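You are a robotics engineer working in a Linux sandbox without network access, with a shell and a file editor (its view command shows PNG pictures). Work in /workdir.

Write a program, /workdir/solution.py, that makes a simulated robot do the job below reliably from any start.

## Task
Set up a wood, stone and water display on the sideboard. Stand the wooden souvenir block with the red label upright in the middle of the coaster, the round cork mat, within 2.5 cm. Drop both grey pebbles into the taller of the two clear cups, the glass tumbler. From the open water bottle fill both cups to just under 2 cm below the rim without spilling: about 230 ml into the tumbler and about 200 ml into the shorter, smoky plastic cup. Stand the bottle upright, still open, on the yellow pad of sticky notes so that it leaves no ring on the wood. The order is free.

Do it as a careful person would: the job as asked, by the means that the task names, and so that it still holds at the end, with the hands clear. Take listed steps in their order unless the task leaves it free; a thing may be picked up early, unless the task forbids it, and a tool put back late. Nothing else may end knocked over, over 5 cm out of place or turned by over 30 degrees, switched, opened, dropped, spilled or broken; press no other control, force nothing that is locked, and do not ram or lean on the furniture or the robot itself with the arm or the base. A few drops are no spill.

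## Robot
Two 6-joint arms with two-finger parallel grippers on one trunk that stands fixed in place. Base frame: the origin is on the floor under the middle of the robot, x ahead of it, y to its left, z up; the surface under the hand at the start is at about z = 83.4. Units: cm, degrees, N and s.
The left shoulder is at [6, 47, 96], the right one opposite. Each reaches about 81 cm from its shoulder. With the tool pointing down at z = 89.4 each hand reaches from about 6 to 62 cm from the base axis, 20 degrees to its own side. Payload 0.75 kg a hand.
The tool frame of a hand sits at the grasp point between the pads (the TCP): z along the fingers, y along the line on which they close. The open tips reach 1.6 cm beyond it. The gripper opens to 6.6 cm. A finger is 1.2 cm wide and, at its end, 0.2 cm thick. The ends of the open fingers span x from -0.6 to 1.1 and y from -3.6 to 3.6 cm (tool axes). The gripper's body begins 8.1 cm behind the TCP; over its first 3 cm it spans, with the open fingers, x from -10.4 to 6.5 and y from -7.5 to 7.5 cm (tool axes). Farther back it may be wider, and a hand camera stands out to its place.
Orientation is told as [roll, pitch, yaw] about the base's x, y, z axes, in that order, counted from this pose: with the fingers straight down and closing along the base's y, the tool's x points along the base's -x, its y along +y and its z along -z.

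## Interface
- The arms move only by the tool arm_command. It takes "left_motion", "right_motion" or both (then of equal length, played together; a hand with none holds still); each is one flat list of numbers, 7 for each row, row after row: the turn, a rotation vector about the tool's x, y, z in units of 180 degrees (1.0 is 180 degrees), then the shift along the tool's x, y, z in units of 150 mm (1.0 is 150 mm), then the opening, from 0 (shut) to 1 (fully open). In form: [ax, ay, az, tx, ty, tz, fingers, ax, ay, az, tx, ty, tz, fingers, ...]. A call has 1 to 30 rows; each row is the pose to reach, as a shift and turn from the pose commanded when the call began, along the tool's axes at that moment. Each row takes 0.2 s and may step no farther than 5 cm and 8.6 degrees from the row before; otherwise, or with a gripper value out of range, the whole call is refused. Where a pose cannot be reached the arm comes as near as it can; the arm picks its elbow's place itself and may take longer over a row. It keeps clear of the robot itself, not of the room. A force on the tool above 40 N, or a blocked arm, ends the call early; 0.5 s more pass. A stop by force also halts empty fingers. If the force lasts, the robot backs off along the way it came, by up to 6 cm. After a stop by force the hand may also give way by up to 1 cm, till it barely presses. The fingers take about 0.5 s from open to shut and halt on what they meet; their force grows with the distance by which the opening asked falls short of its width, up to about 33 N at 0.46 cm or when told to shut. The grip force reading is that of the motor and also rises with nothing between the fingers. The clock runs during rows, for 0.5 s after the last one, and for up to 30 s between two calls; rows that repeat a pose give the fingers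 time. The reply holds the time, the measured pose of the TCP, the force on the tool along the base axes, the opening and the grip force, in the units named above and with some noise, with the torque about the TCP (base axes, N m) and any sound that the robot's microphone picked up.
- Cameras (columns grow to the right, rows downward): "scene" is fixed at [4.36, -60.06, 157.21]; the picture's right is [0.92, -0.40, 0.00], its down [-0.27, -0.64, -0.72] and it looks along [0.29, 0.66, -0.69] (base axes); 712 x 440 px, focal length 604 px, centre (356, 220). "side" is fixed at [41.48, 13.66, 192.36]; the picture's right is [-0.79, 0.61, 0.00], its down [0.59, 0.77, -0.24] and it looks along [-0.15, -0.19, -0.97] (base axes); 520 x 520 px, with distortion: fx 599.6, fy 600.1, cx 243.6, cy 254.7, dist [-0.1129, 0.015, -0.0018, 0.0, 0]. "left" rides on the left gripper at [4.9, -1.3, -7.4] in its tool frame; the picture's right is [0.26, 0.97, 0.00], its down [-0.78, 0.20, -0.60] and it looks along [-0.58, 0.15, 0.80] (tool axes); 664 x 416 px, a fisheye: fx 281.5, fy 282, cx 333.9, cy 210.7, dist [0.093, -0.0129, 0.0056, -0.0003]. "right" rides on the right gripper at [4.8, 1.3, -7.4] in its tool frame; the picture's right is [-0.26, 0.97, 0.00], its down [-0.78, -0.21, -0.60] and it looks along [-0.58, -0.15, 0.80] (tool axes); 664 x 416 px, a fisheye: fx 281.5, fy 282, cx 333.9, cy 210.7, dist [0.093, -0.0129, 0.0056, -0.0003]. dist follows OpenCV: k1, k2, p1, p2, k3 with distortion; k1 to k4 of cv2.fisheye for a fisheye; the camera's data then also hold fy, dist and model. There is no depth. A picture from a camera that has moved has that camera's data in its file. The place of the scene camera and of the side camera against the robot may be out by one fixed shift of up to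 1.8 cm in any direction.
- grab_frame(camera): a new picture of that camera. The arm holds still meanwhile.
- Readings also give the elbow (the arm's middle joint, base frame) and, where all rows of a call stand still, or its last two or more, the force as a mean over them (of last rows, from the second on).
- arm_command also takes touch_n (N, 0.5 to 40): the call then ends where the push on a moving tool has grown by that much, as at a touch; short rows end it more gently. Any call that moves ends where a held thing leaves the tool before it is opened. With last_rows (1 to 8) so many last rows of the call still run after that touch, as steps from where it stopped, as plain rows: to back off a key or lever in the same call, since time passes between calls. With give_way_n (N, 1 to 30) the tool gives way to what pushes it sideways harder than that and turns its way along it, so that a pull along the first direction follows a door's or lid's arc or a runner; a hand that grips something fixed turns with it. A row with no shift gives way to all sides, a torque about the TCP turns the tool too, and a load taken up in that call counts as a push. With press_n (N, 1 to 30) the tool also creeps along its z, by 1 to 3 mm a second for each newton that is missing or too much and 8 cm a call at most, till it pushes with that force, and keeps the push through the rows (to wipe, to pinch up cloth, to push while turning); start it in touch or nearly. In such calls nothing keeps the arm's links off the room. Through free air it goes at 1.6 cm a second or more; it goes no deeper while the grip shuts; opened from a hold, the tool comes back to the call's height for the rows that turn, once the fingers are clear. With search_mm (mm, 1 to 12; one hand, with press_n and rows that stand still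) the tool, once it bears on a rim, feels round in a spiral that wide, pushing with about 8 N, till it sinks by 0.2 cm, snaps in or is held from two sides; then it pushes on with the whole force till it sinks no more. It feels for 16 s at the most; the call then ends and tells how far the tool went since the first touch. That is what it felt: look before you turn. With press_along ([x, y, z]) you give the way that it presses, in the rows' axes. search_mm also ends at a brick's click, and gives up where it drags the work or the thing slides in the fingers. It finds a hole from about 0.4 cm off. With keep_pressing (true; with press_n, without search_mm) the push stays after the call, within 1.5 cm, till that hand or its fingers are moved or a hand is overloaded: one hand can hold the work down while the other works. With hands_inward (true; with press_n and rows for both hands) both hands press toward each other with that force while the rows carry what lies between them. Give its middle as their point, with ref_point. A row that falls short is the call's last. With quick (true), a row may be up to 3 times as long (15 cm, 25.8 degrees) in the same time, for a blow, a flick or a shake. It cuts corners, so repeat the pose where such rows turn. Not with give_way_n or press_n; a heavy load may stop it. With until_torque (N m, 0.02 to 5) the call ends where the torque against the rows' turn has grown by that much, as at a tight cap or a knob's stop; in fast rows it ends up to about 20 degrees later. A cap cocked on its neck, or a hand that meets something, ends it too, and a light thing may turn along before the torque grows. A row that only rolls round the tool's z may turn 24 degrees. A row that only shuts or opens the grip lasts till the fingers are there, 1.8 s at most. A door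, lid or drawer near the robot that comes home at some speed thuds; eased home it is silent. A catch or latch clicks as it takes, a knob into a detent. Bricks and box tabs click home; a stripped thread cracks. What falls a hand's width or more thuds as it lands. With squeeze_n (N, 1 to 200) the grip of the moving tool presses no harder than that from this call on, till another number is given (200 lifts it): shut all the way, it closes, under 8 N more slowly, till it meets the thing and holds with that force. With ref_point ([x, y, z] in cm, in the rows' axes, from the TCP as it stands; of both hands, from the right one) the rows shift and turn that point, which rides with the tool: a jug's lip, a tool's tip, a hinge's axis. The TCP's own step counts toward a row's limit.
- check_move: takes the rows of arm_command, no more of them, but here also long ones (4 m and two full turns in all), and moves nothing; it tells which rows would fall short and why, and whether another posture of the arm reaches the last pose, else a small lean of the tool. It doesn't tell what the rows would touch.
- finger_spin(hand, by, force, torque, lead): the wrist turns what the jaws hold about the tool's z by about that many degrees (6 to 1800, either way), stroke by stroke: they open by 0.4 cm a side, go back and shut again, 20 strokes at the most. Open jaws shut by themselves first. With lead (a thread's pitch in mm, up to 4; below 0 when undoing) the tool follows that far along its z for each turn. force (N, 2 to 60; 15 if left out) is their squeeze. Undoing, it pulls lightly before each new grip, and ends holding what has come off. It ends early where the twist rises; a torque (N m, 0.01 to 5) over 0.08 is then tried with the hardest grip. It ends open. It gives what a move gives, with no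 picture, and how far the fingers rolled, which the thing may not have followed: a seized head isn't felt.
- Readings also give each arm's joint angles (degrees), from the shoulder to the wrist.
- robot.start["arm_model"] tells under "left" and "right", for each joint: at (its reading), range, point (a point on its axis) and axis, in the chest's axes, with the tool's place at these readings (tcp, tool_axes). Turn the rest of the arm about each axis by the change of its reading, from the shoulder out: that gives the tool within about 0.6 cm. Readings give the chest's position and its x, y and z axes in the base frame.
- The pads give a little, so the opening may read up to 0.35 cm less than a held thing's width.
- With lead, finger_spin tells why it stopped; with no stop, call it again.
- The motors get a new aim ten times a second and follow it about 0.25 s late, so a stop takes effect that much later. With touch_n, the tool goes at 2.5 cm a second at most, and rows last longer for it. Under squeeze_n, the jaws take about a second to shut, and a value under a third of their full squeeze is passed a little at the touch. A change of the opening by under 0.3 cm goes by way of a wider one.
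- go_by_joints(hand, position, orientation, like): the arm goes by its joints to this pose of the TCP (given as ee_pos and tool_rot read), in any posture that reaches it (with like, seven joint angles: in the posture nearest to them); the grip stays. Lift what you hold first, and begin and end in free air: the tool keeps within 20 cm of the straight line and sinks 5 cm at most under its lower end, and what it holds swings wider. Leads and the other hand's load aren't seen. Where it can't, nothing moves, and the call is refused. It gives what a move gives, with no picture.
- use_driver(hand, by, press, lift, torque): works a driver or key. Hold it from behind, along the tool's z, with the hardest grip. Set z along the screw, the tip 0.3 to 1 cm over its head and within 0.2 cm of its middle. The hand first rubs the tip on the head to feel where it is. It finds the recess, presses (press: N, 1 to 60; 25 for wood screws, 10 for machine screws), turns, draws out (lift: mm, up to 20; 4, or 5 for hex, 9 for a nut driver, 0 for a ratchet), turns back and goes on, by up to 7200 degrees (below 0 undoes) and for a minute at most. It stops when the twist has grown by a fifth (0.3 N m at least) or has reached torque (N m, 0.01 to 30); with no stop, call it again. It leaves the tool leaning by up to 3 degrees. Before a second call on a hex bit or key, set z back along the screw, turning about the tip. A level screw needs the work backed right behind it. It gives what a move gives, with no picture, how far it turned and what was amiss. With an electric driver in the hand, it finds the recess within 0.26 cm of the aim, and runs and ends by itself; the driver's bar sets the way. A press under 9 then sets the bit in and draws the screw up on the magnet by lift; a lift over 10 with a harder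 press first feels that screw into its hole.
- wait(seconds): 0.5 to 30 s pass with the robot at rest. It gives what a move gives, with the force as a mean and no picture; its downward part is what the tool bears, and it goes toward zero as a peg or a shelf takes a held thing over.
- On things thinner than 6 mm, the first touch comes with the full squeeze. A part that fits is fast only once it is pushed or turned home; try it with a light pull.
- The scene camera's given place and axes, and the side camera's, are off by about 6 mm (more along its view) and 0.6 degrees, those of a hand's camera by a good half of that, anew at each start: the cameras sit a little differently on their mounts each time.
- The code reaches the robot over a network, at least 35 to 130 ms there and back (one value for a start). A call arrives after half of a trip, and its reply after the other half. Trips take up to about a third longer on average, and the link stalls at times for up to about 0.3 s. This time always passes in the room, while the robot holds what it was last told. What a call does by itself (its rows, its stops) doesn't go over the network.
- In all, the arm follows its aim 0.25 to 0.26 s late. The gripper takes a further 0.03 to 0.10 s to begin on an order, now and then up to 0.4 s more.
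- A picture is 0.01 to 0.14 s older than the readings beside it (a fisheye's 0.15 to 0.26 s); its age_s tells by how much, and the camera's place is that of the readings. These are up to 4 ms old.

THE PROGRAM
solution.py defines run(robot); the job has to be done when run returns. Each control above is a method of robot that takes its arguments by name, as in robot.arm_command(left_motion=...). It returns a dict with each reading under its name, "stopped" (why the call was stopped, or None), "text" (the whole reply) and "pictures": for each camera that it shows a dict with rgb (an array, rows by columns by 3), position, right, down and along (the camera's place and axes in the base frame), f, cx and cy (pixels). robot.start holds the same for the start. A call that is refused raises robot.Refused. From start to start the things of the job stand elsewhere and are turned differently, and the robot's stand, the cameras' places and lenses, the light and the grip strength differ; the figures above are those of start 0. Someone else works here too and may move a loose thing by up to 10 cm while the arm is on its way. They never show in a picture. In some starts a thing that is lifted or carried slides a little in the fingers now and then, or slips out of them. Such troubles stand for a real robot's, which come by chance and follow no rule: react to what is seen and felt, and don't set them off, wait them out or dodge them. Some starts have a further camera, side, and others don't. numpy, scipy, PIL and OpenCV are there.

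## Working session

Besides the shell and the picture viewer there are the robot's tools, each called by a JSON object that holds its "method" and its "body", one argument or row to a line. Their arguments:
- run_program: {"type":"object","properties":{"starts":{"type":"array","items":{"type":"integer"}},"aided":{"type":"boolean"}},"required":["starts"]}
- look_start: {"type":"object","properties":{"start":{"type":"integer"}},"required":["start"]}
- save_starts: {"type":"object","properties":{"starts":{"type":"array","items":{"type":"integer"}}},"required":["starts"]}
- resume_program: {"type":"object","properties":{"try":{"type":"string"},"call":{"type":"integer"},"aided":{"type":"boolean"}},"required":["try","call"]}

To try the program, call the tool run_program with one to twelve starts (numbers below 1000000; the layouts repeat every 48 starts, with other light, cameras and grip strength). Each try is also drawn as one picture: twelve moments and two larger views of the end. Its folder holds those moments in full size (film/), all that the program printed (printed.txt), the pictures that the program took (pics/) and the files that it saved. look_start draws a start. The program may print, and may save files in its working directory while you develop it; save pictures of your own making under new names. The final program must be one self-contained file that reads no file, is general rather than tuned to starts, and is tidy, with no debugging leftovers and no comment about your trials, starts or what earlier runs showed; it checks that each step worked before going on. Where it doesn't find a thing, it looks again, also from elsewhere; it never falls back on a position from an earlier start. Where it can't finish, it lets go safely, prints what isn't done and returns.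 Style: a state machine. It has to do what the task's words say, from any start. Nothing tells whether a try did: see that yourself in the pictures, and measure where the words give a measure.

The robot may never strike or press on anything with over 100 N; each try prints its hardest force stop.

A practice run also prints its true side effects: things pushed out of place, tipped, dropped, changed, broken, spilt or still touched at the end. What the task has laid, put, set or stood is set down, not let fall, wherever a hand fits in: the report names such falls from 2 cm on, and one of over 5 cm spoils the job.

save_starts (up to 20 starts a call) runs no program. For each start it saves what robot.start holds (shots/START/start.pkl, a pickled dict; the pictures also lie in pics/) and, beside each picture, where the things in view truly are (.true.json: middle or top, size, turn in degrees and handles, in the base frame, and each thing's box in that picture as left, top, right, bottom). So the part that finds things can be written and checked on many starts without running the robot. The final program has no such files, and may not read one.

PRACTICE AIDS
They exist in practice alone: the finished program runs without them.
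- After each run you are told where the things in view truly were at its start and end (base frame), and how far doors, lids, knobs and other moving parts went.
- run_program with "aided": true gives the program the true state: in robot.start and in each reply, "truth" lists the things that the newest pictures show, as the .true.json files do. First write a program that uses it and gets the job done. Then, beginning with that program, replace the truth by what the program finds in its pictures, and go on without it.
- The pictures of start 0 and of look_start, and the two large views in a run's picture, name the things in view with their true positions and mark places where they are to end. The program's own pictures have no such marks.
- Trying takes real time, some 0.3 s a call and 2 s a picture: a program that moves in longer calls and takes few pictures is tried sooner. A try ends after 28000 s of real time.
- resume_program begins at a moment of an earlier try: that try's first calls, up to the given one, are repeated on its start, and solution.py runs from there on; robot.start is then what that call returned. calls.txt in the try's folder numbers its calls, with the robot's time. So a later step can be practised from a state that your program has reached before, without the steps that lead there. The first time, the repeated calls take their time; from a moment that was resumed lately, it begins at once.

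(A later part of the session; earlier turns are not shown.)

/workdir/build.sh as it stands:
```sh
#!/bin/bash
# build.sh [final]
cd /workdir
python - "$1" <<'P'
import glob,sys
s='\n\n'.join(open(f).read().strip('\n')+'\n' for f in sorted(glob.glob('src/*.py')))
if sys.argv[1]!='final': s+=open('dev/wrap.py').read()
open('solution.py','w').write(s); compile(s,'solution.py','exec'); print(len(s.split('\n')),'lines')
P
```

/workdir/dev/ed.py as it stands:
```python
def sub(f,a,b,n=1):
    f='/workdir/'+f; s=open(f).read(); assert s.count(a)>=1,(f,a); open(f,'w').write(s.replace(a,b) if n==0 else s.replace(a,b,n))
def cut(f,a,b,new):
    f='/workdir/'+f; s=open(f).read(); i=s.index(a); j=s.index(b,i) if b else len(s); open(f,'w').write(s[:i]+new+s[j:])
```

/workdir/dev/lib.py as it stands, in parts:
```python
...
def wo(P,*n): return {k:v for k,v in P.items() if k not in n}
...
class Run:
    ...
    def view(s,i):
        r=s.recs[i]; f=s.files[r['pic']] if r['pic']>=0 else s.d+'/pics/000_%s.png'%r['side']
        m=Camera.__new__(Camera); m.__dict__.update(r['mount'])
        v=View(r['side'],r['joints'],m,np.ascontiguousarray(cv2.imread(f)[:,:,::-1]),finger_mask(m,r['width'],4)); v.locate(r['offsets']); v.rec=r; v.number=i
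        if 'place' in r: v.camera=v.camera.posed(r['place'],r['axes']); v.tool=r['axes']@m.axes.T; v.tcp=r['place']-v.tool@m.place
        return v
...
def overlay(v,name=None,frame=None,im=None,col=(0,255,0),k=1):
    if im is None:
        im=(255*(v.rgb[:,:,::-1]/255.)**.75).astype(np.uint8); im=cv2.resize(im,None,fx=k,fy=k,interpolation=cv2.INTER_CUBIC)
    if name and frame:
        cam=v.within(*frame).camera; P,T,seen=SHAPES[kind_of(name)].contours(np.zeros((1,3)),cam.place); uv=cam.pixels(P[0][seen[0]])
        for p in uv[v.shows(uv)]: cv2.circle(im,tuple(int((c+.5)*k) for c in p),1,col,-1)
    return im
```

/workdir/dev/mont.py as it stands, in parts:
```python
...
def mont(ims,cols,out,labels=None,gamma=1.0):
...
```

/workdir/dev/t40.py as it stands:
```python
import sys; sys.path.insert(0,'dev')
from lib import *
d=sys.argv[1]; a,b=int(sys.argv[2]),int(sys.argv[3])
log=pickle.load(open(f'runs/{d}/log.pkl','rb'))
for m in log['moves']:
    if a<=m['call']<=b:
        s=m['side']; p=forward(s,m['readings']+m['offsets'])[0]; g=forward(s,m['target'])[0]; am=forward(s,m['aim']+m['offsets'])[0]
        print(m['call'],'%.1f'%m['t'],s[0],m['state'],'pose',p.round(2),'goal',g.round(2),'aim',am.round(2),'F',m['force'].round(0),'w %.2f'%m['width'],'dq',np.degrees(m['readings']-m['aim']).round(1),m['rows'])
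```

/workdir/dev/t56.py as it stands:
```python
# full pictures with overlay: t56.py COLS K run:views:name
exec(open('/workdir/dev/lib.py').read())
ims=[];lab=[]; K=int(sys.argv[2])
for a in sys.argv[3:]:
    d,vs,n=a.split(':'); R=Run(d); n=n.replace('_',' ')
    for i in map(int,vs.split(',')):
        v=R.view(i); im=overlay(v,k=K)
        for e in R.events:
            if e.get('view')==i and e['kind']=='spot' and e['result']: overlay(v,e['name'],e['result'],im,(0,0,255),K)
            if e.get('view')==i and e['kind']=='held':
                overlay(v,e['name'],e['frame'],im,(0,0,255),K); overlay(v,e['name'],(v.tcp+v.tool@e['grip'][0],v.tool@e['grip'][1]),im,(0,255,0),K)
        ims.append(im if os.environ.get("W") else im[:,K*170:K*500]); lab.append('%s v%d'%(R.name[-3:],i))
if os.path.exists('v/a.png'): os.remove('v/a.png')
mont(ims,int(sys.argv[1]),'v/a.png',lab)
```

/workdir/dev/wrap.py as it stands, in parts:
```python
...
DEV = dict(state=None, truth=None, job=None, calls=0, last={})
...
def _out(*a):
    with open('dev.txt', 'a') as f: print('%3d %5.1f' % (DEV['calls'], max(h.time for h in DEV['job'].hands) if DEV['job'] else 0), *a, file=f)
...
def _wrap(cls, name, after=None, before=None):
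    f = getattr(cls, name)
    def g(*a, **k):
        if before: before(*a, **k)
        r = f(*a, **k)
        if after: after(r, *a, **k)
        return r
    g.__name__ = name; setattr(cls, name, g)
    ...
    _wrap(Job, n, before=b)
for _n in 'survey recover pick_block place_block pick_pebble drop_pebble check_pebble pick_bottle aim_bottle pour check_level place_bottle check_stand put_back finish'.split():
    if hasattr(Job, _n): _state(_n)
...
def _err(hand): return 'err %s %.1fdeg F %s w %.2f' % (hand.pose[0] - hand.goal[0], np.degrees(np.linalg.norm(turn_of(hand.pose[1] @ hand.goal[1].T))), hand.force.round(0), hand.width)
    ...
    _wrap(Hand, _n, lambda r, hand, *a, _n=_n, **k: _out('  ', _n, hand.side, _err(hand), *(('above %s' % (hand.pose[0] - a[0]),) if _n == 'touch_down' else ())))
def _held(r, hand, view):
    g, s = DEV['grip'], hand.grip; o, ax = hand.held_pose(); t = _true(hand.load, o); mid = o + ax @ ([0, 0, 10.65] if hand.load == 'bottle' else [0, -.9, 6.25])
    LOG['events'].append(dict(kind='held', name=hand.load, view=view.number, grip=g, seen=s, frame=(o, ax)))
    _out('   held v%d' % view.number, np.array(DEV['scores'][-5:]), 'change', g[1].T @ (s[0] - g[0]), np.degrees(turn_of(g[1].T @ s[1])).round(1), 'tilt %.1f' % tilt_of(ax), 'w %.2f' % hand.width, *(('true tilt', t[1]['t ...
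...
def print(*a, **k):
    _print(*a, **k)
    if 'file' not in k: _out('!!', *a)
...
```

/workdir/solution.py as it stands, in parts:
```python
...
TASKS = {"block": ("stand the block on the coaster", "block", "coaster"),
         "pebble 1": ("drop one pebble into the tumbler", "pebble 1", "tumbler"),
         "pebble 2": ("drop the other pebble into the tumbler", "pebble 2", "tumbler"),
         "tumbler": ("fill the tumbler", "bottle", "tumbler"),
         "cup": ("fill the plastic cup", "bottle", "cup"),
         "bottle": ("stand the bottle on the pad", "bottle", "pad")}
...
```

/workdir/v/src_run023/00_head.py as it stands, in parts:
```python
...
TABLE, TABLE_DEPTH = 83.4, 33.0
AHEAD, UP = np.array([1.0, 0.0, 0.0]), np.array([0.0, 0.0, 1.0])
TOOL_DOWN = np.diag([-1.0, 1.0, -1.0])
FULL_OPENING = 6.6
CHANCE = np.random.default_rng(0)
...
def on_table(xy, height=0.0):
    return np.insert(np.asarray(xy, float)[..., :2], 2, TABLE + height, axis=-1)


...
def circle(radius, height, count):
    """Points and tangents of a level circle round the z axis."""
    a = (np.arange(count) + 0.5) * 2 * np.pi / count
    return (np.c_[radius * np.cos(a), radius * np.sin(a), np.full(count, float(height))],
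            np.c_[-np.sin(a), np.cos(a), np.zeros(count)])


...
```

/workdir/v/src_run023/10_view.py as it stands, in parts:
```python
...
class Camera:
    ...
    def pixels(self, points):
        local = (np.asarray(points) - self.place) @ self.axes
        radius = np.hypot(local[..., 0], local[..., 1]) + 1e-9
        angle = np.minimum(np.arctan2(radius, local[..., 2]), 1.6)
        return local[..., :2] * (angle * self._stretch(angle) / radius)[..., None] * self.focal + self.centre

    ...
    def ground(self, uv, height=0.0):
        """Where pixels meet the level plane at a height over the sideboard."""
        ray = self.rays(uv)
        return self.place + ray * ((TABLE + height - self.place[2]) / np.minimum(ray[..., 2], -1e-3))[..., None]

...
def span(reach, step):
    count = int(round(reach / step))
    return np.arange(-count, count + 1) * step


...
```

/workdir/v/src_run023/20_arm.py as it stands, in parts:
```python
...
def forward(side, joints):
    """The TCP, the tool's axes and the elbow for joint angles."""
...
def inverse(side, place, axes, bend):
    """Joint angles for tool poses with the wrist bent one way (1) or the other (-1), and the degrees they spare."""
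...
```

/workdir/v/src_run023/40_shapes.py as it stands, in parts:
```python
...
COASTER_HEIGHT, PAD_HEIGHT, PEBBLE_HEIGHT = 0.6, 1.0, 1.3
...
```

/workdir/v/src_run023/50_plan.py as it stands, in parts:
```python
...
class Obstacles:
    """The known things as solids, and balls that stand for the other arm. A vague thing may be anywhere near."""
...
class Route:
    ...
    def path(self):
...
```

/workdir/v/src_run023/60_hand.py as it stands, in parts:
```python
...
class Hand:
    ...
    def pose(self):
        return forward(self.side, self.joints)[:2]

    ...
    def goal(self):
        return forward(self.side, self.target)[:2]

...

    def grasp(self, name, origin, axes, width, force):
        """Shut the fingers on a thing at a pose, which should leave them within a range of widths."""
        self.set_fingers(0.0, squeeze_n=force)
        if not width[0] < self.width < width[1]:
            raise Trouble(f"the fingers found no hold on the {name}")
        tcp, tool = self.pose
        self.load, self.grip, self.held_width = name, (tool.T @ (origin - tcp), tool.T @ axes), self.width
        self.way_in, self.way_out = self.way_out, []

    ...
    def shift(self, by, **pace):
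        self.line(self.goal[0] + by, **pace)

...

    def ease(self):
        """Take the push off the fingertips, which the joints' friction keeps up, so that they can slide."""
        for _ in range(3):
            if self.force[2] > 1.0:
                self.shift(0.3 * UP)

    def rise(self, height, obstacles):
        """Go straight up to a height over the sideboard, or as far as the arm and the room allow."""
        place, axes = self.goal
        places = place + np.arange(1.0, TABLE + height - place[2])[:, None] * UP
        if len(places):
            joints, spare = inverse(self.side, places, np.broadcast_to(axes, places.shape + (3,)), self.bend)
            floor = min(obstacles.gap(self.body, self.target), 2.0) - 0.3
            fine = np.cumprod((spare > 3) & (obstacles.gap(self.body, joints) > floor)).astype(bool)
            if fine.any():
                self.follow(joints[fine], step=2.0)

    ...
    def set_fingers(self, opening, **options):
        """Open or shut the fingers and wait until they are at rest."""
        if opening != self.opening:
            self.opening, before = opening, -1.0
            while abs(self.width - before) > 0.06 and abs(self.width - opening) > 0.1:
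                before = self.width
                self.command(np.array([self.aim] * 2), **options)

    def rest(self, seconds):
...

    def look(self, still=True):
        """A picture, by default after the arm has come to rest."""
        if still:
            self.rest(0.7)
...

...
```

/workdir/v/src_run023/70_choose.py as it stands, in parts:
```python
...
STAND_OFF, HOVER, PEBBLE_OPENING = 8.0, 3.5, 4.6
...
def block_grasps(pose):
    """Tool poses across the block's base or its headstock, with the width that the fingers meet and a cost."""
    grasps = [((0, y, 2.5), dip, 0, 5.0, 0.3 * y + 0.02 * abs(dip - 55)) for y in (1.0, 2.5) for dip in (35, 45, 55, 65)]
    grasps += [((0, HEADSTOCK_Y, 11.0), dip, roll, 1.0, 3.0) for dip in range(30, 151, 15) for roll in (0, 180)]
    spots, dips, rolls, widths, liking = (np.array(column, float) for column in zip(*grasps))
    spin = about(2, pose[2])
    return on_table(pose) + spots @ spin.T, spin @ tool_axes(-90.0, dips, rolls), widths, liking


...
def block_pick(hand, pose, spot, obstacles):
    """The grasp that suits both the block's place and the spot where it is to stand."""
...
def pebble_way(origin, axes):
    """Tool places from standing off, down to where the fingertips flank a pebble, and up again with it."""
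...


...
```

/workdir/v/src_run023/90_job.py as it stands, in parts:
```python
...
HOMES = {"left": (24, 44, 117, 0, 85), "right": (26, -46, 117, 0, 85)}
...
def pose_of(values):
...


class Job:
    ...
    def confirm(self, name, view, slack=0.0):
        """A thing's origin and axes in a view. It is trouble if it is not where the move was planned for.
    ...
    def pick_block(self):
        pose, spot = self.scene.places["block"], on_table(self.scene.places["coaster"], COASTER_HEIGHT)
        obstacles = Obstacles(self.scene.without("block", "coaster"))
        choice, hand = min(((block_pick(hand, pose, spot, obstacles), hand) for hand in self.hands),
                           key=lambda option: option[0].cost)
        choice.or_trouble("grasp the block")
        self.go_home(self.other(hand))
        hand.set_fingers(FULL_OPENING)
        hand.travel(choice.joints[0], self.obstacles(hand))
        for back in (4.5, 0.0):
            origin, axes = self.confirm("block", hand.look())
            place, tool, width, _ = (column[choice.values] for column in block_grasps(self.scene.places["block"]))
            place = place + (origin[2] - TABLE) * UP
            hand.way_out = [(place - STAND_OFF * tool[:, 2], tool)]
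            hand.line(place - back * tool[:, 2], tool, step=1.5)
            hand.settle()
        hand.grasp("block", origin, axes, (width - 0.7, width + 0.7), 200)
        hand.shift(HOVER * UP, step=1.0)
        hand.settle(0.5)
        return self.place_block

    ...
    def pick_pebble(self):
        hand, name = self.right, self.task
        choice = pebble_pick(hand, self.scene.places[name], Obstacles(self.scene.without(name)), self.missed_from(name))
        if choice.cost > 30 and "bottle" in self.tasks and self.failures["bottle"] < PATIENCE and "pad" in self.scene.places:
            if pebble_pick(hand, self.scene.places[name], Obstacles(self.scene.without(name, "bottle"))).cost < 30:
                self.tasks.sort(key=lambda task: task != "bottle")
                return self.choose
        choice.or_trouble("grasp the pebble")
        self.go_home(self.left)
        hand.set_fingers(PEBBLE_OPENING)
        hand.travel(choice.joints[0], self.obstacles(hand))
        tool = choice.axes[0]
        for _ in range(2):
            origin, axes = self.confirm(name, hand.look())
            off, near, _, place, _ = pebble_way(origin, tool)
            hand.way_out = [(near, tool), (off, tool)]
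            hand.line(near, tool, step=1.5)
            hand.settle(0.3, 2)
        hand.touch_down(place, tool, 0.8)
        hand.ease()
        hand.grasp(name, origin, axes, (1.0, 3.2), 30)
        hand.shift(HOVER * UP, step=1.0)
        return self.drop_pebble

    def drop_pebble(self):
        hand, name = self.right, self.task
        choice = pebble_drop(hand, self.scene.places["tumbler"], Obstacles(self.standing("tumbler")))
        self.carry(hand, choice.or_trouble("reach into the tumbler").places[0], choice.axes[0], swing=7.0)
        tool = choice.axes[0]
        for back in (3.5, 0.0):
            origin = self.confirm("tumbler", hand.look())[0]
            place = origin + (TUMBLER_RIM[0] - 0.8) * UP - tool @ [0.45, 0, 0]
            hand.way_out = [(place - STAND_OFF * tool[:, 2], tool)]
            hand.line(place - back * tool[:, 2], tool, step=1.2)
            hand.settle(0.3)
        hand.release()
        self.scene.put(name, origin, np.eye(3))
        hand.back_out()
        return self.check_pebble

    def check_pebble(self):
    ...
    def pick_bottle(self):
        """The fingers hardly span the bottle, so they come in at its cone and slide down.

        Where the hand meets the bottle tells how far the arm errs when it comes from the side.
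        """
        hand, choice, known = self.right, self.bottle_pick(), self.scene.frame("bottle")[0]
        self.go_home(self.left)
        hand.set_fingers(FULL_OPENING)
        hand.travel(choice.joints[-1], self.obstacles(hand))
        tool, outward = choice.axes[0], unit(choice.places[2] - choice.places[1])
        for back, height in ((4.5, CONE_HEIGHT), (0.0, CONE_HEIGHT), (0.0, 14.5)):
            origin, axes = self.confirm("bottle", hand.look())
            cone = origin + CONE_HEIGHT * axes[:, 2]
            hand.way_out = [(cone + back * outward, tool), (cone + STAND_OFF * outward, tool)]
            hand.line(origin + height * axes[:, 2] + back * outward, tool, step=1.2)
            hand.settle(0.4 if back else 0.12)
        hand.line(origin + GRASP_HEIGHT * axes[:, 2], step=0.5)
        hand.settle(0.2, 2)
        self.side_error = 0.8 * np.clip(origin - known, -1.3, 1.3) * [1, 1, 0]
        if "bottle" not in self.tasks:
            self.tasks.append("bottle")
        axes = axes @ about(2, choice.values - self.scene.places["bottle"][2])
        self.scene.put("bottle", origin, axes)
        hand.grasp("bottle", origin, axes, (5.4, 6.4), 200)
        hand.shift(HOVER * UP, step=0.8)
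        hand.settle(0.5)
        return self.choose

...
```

```bash
cd /workdir; for d in runs/023_*; do echo -n "$(basename $d) "; grep calm $d/dev.txt | awk '{printf "%s%s ", $(NF-12),$(NF-11)}'; grep -c . $d/printed.txt; done; grep -v "TEXT None" runs/023_start157/dev.txt | sed -n '4,50p' | cut -c1-200
```

```text
023_start152 6.15(0.43) 7.20(0.32) 4.65(0.79) 5.60(0.82) 1
023_start156 6.05(0.46) 7.35(0.55) 4.70(0.72) 5.70(0.72) 0
023_start157 6.20(0.55) 7.20(0.50) 4.50(0.81) 5.45(0.80) 5.60(0.77) 8
023_start158 6.10(0.50) 7.20(0.54) 4.70(0.59) 5.65(0.64) 0
023_start159 5.95(0.41) 7.25(0.44) 4.70(0.75) 5.55(0.76) 2
023_start160 6.45(0.50) 7.35(0.48) 4.65(0.71) 5.65(0.69) 0
023_start161 6.00(0.49) 7.30(0.46) 4.70(0.65) 5.70(0.70) 0
023_start162 6.35(0.39) 7.25(0.42) 4.60(0.79) 5.60(0.75) 0
 33  31.3    offsets [array([-0.5, -0.2, -0.4,  1.2,  0.7,  1. ]), array([ 0.1, -0.3,  0. ,  0.8, -1.4, -2.7])]
 33  31.3 == pick_block block
 33  31.3    choice grasp the block cost 14.4 21 q [ 35.  11.  90.  27.  64. -64.]
 36  65.4    spot block v12 right range 28 scores [0.55 0.57 0.39 0.4  0.57] err [-0.08  0.78 -0.1 ] yaw 1 tilt 0.2
 40  69.7    spot block v13 right range 24 scores [0.58 0.59 0.41 0.51 0.53] err [-0.03  0.75  0.03] yaw 1 tilt 0.3
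 44  75.9    grasp right err [0.05 0.08 0.03] 0.3deg F [ 0. -2.  7.] w 0.96
 47  79.7 == place_block block
 50  87.0    choice look at the coaster cost 1.5 [-60.  45.  26.] q [ 24. -34. 156.  54.  31. -77.]
 53  91.8    spot coaster v14 left range 26 scores [0.65 0.67 0.65 0.63 0.66] err [ 0.02 -0.01  0.17] yaw -0 tilt 0.4
 53  91.8    held v14 [0.07 0.08 0.07 0.1  0.11] change [0. 0. 0.] [0. 0. 0.] tilt 0.2 w 0.97 true tilt 1 centre err [0.22 0.74 0.35]
 58  97.1    TEXT stopped in row 1 (right hand): the force on the tool passed its limit at 40 N (the readings are from after the stop); the commanded pose is now the measured one ['stops so far: 1, th
 58  98.4 !! Trouble: the right arm stopped: stopped in row 1 (right hand): the force on the tool passed its limit at 40 N (the readings are from after the stop); the commanded pose is now the measure
 58  98.4 == recover block
 58  98.4 == place_block block
 60 102.5    choice look at the coaster cost 0.8 [-67.5  52.   26. ] q [ 22. -27. 145.  41.  42. -72.]
 63 104.6    spot coaster v15 left range 26 scores [0.65 0.63 0.65 0.65 0.43] err [-0.09  0.18  0.22] yaw -0 tilt 0.2
 63 104.6    held v15 [0.09 0.07 0.06 0.06 0.06] change [0. 0. 0.] [0. 0. 0.] tilt 0.2 w 0.97 true tilt 2 centre err [ 0.09  0.64 -0.  ]
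 76 117.5    touch_down right err [-0.06 -0.08 -0.07] 0.3deg F [ -8. -22.  -6.] w 0.97 above [-0.06 -0.08  0.17]
 77 119.7    release right err [-0.13 -0.08 -0.14] 0.4deg F [3. 7. 1.] w 6.60
 78 122.1 == check_stand block
 78 122.1    choice look at the block cost 0.3 [-67.5  70.   30. ] q [ 34. -23. 114.  12.  73. -36.]
 81 126.0    TRUTH MOVED wooden souvenir block [33.1, 16.5, 93.9] -> [32.8, 16.3, 90.3] tilt 0
 81 126.0    choice look at the block cost 0.7 [60. 60. 30.] q [72. 23. 67. -7. 61. 14.]
 84 128.2    spot block v16 left range 34 scores [0.43 0.43 0.54 0.48 0.46] err [0.21 0.09 0.04] yaw -29 tilt 0.5
 84 128.2    spot block v17 right range 31 scores [0.4  0.44 0.46 0.38 0.36] err [ 0.19  0.88 -0.06] yaw -28 tilt 0.4
 84 128.2    refind block [16, 17]  0.48[33.5 17.1 -0.6] 0.48[33.6 17.1 -0.6] 0.48[33.5 17.  -0.6]; 0.55[33.3 17.3 -0.5] 0.55[33.2 17.2 -0.5] 0.55[33.2 17.3 -0.5]; -> [33.27 17.29 -0.49] True truth [3
 84 128.2    spot coaster v16 left range 34 scores [0.48 0.24 0.45 0.49 0.33] err [-0.06 -0.08  0.01] yaw -0 tilt 0.2
 84 128.2 == pick_pebble pebble 1
 84 128.2    choice grasp the pebble cost 2.4 [-22.5  70.    0. ] q [ 45. -15. 135. -23.  54.  80.]
 89 143.2    spot pebble 1 v18 right range 18 scores [0.6  0.42 0.7  0.56 0.48] err [ 0.72  0.02 -0.2 ] yaw 151 tilt 0.1
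 92 146.1    spot pebble 1 v19 right range 13 scores [0.64 0.22 0.51 0.64 0.49] err [ 0.67  0.05 -0.09] yaw 154 tilt 0.1
101 154.5    touch_down right err [ 0.06 -0.13 -0.01] 0.3deg F [-4. -3. 10.] w 4.63 above [ 0.06 -0.13  0.33]
104 157.5    grasp right err [-0.02 -0.07 -0.27] 0.4deg F [ 0. -2.  0.] w 1.82
105 159.1 !! Trouble: the pebble 1 slipped out of the fingers.
105 159.1 == recover pebble 1
106 160.3    release right err [-0.38 -0.41 -1.06] 1.8deg F [  2.   1. -10.] w 2.82
109 165.5    choice look at the pebble 1 cost 0.1 [-7.5 70.  30. ] q [ 62. -34. 130. -19.  77.  73.]
112 168.4    TRUTH MOVED pebble2.0 [31.7, -34.0, 84.1] -> [10.4, -26.3, 0.7] tilt 0
112 168.4    choice look at the pebble 1 cost 0.6 [-82.5  70.   30. ] q [ 51.   7.  91. -14.  96. 134.]
115 173.6    refind pebble 1 [20, 21] ; -> [ 31.96 -34.29   2.69] False truth [ 35.7 -34.4  83.4]
115 173.6    choice look at the pebble 1 cost 1.1 [97.5 70.  30. ] q [ -10.  -15.  115. -161.  -86.   70.]
120 185.7    refind pebble 1 [20, 21, 22] ; -> [ 31.96 -34.29   2.69] False truth [ 35.7 -34.4  83.4]
120 185.7    choice look at the pebble 1 cost 2.2 [52.5 50.  30. ] q [ -54.  -44.  151. -142.  -87.   67.]
123 189.4    refind pebble 1 [20, 21, 22, 23] ; -> [ 31.96 -34.29   2.69] False truth [ 35.7 -34.4  83.4]
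123 189.4    choice look at the pebble 1 cost 2.4 [150.  70.  30.] q [   4.   10.   87.   11.  100. -145.]
128 200.9    refind pebble 1 [20, 21, 22, 23, 24] ; -> [ 31.96 -34.29   2.69] False truth [ 35.7 -34.4  83.4]
128 200.9    choice look at the pebble 1 cost 3.1 [52.5 70.  42. ] q [-32. -46. 117.  21. 106. -78.]
```

```bash
cd /workdir && python dev/t40.py 023_start157 96 106; grep -B8 -A8 "no hold" runs/023_start159/dev.txt | cut -c1-170; rm -f v/a.png; python dev/t56.py 4 2 '023_start157:18,19:pebble_1'
```

```text
96 150.4 r pick_pebble pose [ 32.47 -33.73  86.84] goal [ 32.25 -33.9   86.27] aim [ 32.51 -33.86  87.13] F [-1.  2.  8.] w 4.59 dq [ 0.4  0.7 -0.  -0.6 -0.2  1.1] 4
97 151.2 r pick_pebble pose [ 32.28 -33.95  86.39] goal [ 32.25 -33.9   86.27] aim [ 32.34 -34.    86.68] F [-0.  2.  7.] w 4.59 dq [ 0.2  0.5  0.2 -0.6 -0.4  1. ] 1
98 152.0 r pick_pebble pose [ 32.32 -34.    85.82] goal [ 32.25 -33.9   85.87] aim [ 32.33 -33.98  86.25] F [-1.  2.  8.] w 4.59 dq [-0.   0.7  0.3 -0.5 -0.8  0.6] 1
99 152.8 r pick_pebble pose [ 32.34 -34.03  85.46] goal [ 32.25 -33.9   85.47] aim [ 32.32 -33.95  85.86] F [-3. -2.  9.] w 4.63 dq [-0.   0.7  0.2 -0.8 -0.7  1.1] 1
100 153.6 r pick_pebble pose [ 32.31 -34.04  85.4 ] goal [ 32.25 -33.9   85.07] aim [ 32.3  -33.91  85.47] F [-4. -0. 20.] w 4.70 dq [ 0.1  0.1  0.1 -0.7  0.1  1. ] 1
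101 154.5 r pick_pebble pose [ 32.31 -34.04  85.4 ] goal [ 32.25 -33.9   85.41] aim [ 32.3  -33.91  85.8 ] F [-4. -3. 10.] w 4.63 dq [ 0.1  0.7  0.3 -1.3 -0.6  1.6] 1
102 155.3 r pick_pebble pose [ 32.3  -34.04  85.43] goal [ 32.25 -33.9   85.71] aim [ 32.29 -33.91  86.1 ] F [ 0. -2. -1.] w 4.63 dq [ 0.1  1.2  0.4 -1.5 -1.   1.9] 1
103 156.5 r pick_pebble pose [ 32.23 -33.97  85.44] goal [ 32.25 -33.9   85.71] aim [ 32.29 -33.91  86.1 ] F [ 1. -2. -0.] w 1.82 dq [ 0.2  1.2  0.3 -1.1 -0.8  1.8] 2
104 157.5 r pick_pebble pose [ 32.23 -33.97  85.44] goal [ 32.25 -33.9   85.71] aim [ 32.29 -33.91  86.1 ] F [ 0. -2.  0.] w 1.82 dq [ 0.2  1.2  0.3 -1.1 -0.8  1.8] 2
105 159.1 r pick_pebble pose [ 31.87 -34.27  88.05] goal [ 32.25 -33.9   89.21] aim [ 32.22 -33.92  89.6 ] F [  2.   1. -11.] w 0.92 dq [ 0.2  2.5  0.9 -1.1 -0.9  1.4] 5
106 160.3 r recover pose [ 31.87 -34.31  88.15] goal [ 32.25 -33.9   89.21] aim [ 32.22 -33.92  89.6 ] F [  2.   1. -10.] w 2.82 dq [-0.1  2.2  0.9 -0.6 -0.9  0.9] 2
116 178.0    TRUTH MOVED pebble2.0 [37.1, -11.0, 94.2] -> [35.3, -9.6, 85.3] tilt 164
116 178.0    spot tumbler v21 right range 22 scores [0.54 0.69 0.65 0.16 0.58] err [-0.21 -0.88 -0.19] yaw 0 tilt 0.4
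116 178.0    inside v21 1
116 178.0 == pick_pebble pebble 2
116 178.0    choice grasp the pebble cost 0.8 [82.5 90.   0. ] q [ 44.  -3. 119.   0.  64. -38.]
120 185.2    spot pebble 2 v22 right range 18 scores [0.4  0.57 0.15 0.51 0.49] err [-0.7  -0.72 -0.06] yaw 58 tilt 0.1
124 188.9    spot pebble 2 v23 right range 14 scores [0.16 0.56 0.44 0.42 0.33] err [-0.68 -0.69  0.01] yaw 55 tilt 0.1
131 195.9    touch_down right err [-0.1  -0.19 -0.06] 0.5deg F [-0. -2. 13.] w 4.72 above [-0.1  -0.19 -0.09]
134 198.8 !! Trouble: the fingers found no hold on the pebble 2.
134 198.8 == recover pebble 2
138 203.9 == pick_pebble pebble 2
138 203.9    choice grasp the pebble cost 0.6 [82.5 90.   0. ] q [ 43.  -3. 119.   0.  64. -39.]
141 205.9    TRUTH MOVED pebble3.0 [29.5, -25.1, 84.1] -> [26.4, -18.4, 84.1] tilt 0
141 205.9    spot pebble 2 v24 right range 18 scores [0.01 0.12 0.22 0.08 0.  ] NONE
141 205.9 !! Trouble: the pebble 2 is not where it was.
141 205.9 == recover pebble 2
143 210.6    choice look at the pebble 2 cost 0.2 [60. 70. 30.] q [ 26. -41. 134.  12.  71. -36.]
```

View /workdir/v/a.png

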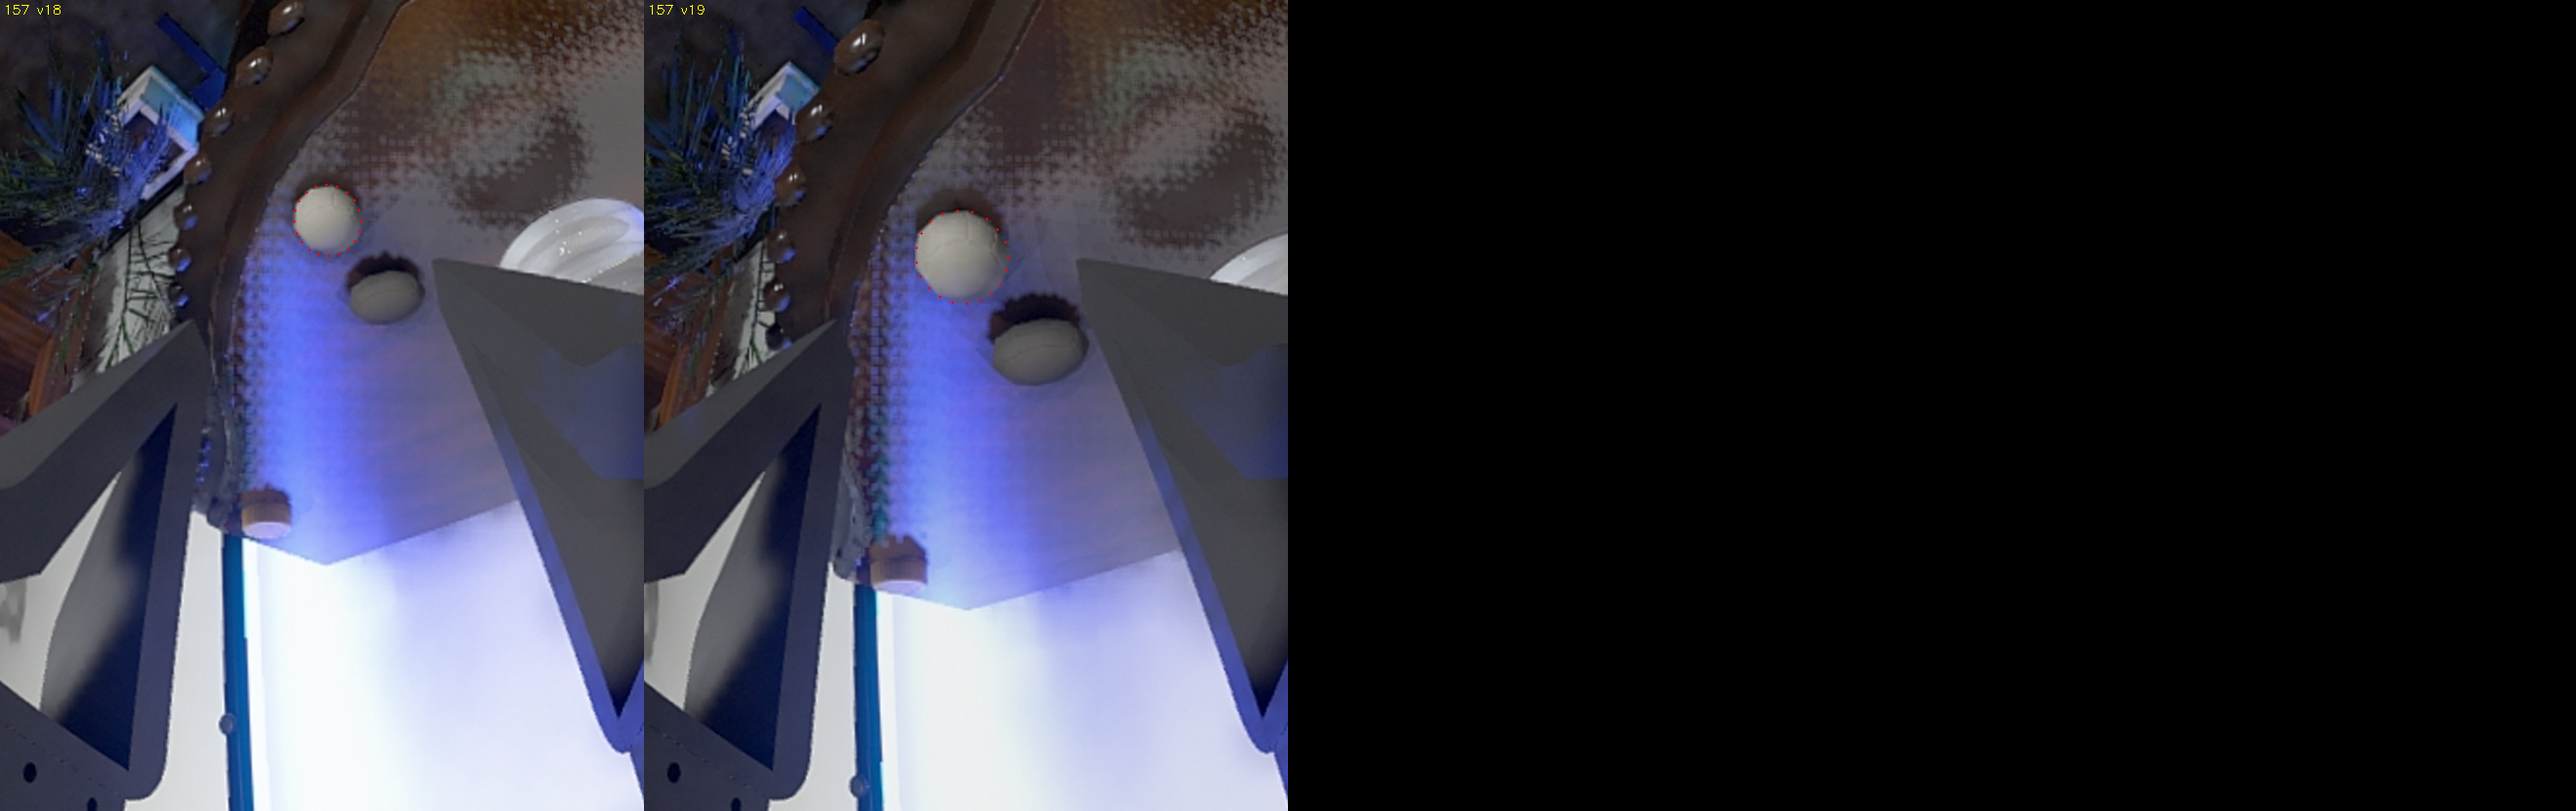

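```bash
cd /workdir && grep -h "grasp(name" v/src_run0*/90_job.py; cat > dev/t76.py <<'E'
# held pebbles: crops of the first drop_pebble view with marks at tool x=-0.5..1.5 (z=0.95)
exec(open('/workdir/dev/lib.py').read())
ims=[];lab=[]
for d in sorted(glob.glob('runs/'+sys.argv[1])):
    if not os.path.exists(d+'/log.pkl'): continue
    R=Run(d.split('/')[1]); seen=set()
    for i,r in enumerate(R.recs):
        if r['state']=='drop_pebble' and r['task'] not in seen:
            seen.add(r['task']); v=R.view(i); K=2; im=overlay(v,k=K)
            for x in (-.55,-.05,.45,.95,1.45): cv2.circle(im,tuple(int((c+.5)*K) for c in v.mount.pixels(np.array([x,0,.95]))),2,(0,0,255) if x==.45 else (0,255,0),-1)
            c=v.mount.pixels(np.array([.45,0,.95])); ims.append(cv2.getRectSubPix(im,(220,200),tuple(map(float,(c+.5)*K))))
            p=[q for q in R.recs[:i] if q['state']=='pick_pebble'][-1]; dip=np.degrees(np.arcsin(-forward('right',p['joints']+p['offsets'])[1][2,2]))
            lab.append('%s %s d%.0f w%.1f'%(R.name[-3:],r['task'][-1],dip,r['width']))
if os.path.exists('v/a.png'): os.remove('v/a.png')
mont(ims,8,'v/a.png',lab)
E
python dev/t76.py '02[13]*'
```

```text
        hand.grasp(name, origin, np.eye(3), (1.0, 3.2), 20)
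        hand.grasp(name, origin, axes, (1.0, 3.2), 20)
        hand.grasp(name, origin, axes, (1.0, 3.2), 20)
        hand.grasp(name, origin, axes, (1.0, 3.2), 20)
        hand.grasp(name, origin, axes, (1.0, 3.2), 20)
        hand.grasp(name, origin, axes, (1.0, 3.2), 20)
        hand.grasp(name, origin, axes, (1.0, 3.2), 30)
        hand.grasp(name, origin, axes, (1.0, 3.2), 30)
        hand.grasp(name, origin, axes, (1.0, 3.2), 30)
        hand.grasp(name, origin, axes, (1.0, 3.2), 30)
```

View /workdir/v/a.png

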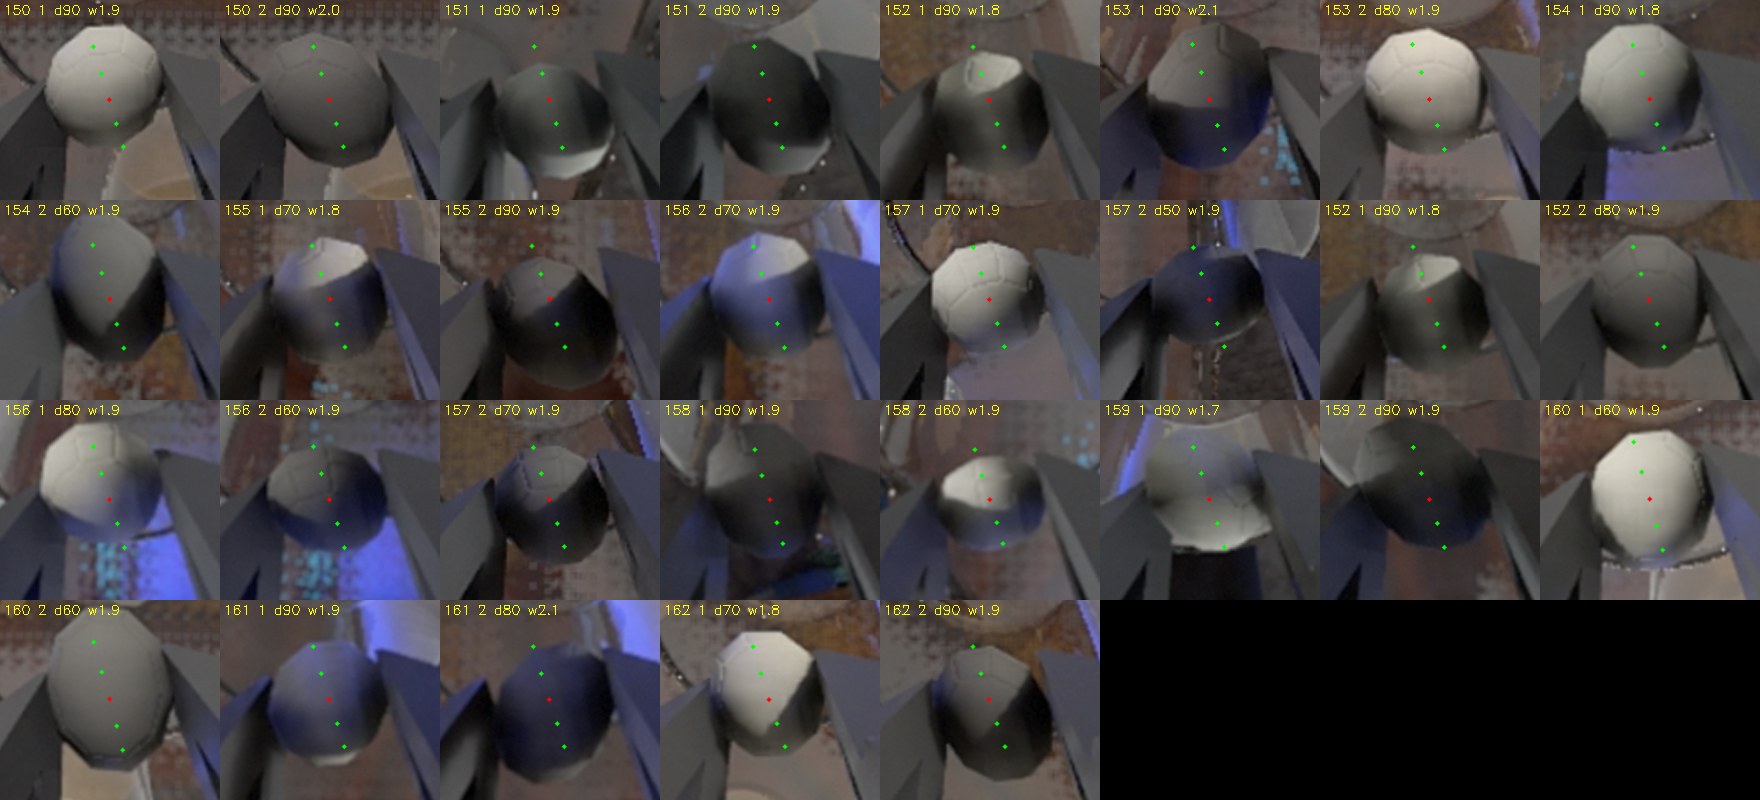

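```bash
cd /workdir
python - <<'E'
exec(open('/workdir/dev/ed.py').read())
cut('src/60_hand.py','    def ease(self):','    def rise(self','''    def ease(self):
        """Take the push off the fingertips, which the joints' friction keeps up, so that they can slide."""
        height = self.pose[0][2]
        for _ in range(7):
            if self.force[2] > -5.0 and self.pose[0][2] < height + 0.1:
                self.shift((0.3 if self.force[2] > 6 else 0.15) * UP)

''')
cut('src/60_hand.py','    def grasp(self','        if not width[0]','''    def grasp(self, name, origin, axes, width, forces):
        """Shut the fingers on a thing at a pose, with the first force that brings them within a range of widths."""
        for force in forces:
            self.set_fingers(0.0, squeeze_n=force)
            if self.width < width[1]:
                break
''')
sub('src/60_hand.py','''        if opening != self.opening:
''','''        if opening != self.opening or options:
''')
sub('src/90_job.py','(width - 0.7, width + 0.7), 200)','(width - 0.7, width + 0.7), [FULL_SQUEEZE])')
sub('src/90_job.py','(5.4, 6.4), 200)','(5.4, 6.4), [FULL_SQUEEZE])')
sub('src/00_head.py','FULL_OPENING = 6.6','FULL_OPENING, FULL_SQUEEZE = 6.6, 200')
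sub('src/90_job.py','''        hand.ease()
        hand.grasp(name, origin, axes, (1.0, 3.2), 30)
        hand.shift(HOVER * UP, step=1.0)
        return self.drop_pebble
''','''        hand.ease()
        return self.pinch_pebble

    def pinch_pebble(self):
        """Bring the narrow fingertips abreast of the pebble's middle and shut them gently, or it would shoot out."""
        hand, name = self.right, self.task
        wanted = PEBBLE_HEIGHT / 2 * UP - pebble_way(np.zeros(3), hand.goal[1])[3]
        for tries_left in (3, 2, 1, 0):
            view = hand.look(still=False)
            origin, axes = self.confirm(name, view)
            sight = view.camera.pixels(origin + PEBBLE_HEIGHT / 2 * UP)
            error = view.camera.ground(sight, view.tcp[2] + wanted[2] - TABLE) - view.tcp - wanted
            along, across = (error @ view.tool)[:2]
            if (abs(along) < 0.17 and abs(across) < 0.6) or not tries_left:
                break
            hand.shift(error * min(1.0, 0.7 / np.linalg.norm(error)))
            hand.rest(0.7)
        hand.grasp(name, origin, axes, (1.0, 3.2), [7, 14, 25])
        hand.shift(HOVER * UP, step=1.0)
        return self.drop_pebble
''')
sub('dev/wrap.py','pick_pebble drop_pebble','pick_pebble pinch_pebble drop_pebble')
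sub('dev/wrap.py',"def _held(r,","""_wrap(Hand, 'shift', lambda r, hand, by, **k: _out('   shift', by, by @ hand.pose[1], _err(hand)) if 'pebble' in DEV['state'] else None)
def _held(r,""")
sub('src/70_choose.py','for dip in range(30, 151, 15) for roll','for dip in 90 + span(60, 7.5) for roll')
E
cat > dev/t77.py <<'E'
exec(open('/workdir/dev/lib.py').read())
R=Run(sys.argv[1]); v=R.view(12); P=v.rec['places']
for side in('left','right'):
    class H: joints=inverse(side,*pose_of(HOMES[side]),1)[0]
    H.side=side; H.mount=R.view(int(side=='right')).mount; t0=time.time()
    c=block_pick(H,P['block'],on_table(P['coaster'],.6),Obstacles(wo(P,'block','coaster'))); print(side,c.cost,c.values,c.costs.round(0),time.time()-t0)
E
python dev/t77.py 023_start157
```

```text
left 125.29094870879072 14 [[ 315.  316.  314.  292.  320.  324.  307.  309.  278.  270.  231.  233.  185.  188.  125.  137. 2010. 2005. 2010. 2005. 2009. 2005. 2009. 2006. 2008. 2006. 2007.
  2006. 2007. 2006. 2005. 2006. 2006. 2006. 2006. 2006. 2006. 2006. 2006. 2007. 2006. 2008.]] 0.10046625137329102
right 14.379338463019705 33 [[4002. 4001. 4001. 4001. 4002. 4002. 4002. 4002. 4011. 4004. 4010. 4004. 4010. 4004. 4010. 4004. 4009. 4004. 4009. 4004. 4008. 4004. 2021. 2022. 2010. 2006. 2007.
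  2004. 2006. 2003. 2118. 2003.  193.   14.  250.   20.  291.  133.  310.  204.  341.  298.]] 0.04039168357849121
```

```bash
cd /workdir && sed -i 's/pick_pebble drop_pebble/pick_pebble pinch_pebble drop_pebble/' dev/mock.py && timeout 300 python dev/mock.py 0-3 1 && ./build.sh && cat >> solution.py <<'E'
for _k in ('block','tumbler','cup','bottle'): del TASKS[_k]
E
```

```text
 0/1 ok   t313 cpu 13 pics46 pitch 8 tilt45 gap(0.3, 'pebble 2', 'pick_pebble', 'right') cost(6, 'grasp the pebble') 0 
 1/1 ok   t332 cpu 12 pics47 pitch 8 tilt45 gap(1.4, 'tumbler', 'pick_block', 'left') cost(7, 'grasp the block') 0 
 2/1 ok   t311 cpu 12 pics46 pitch 8 tilt45 gap(0.9, 'bottle', 'pinch_pebble', 'right') cost(5, 'grasp the pebble') 0 
 3/1 ok   t313 cpu 12 pics46 pitch 8 tilt45 gap(0.2, 'bottle', 'pick_pebble', 'right') cost(24, 'grasp the pebble') 0 
failed 0 of 4 risk, pebble time, time [  1.13   7.95 316.95]
2194 lines
```

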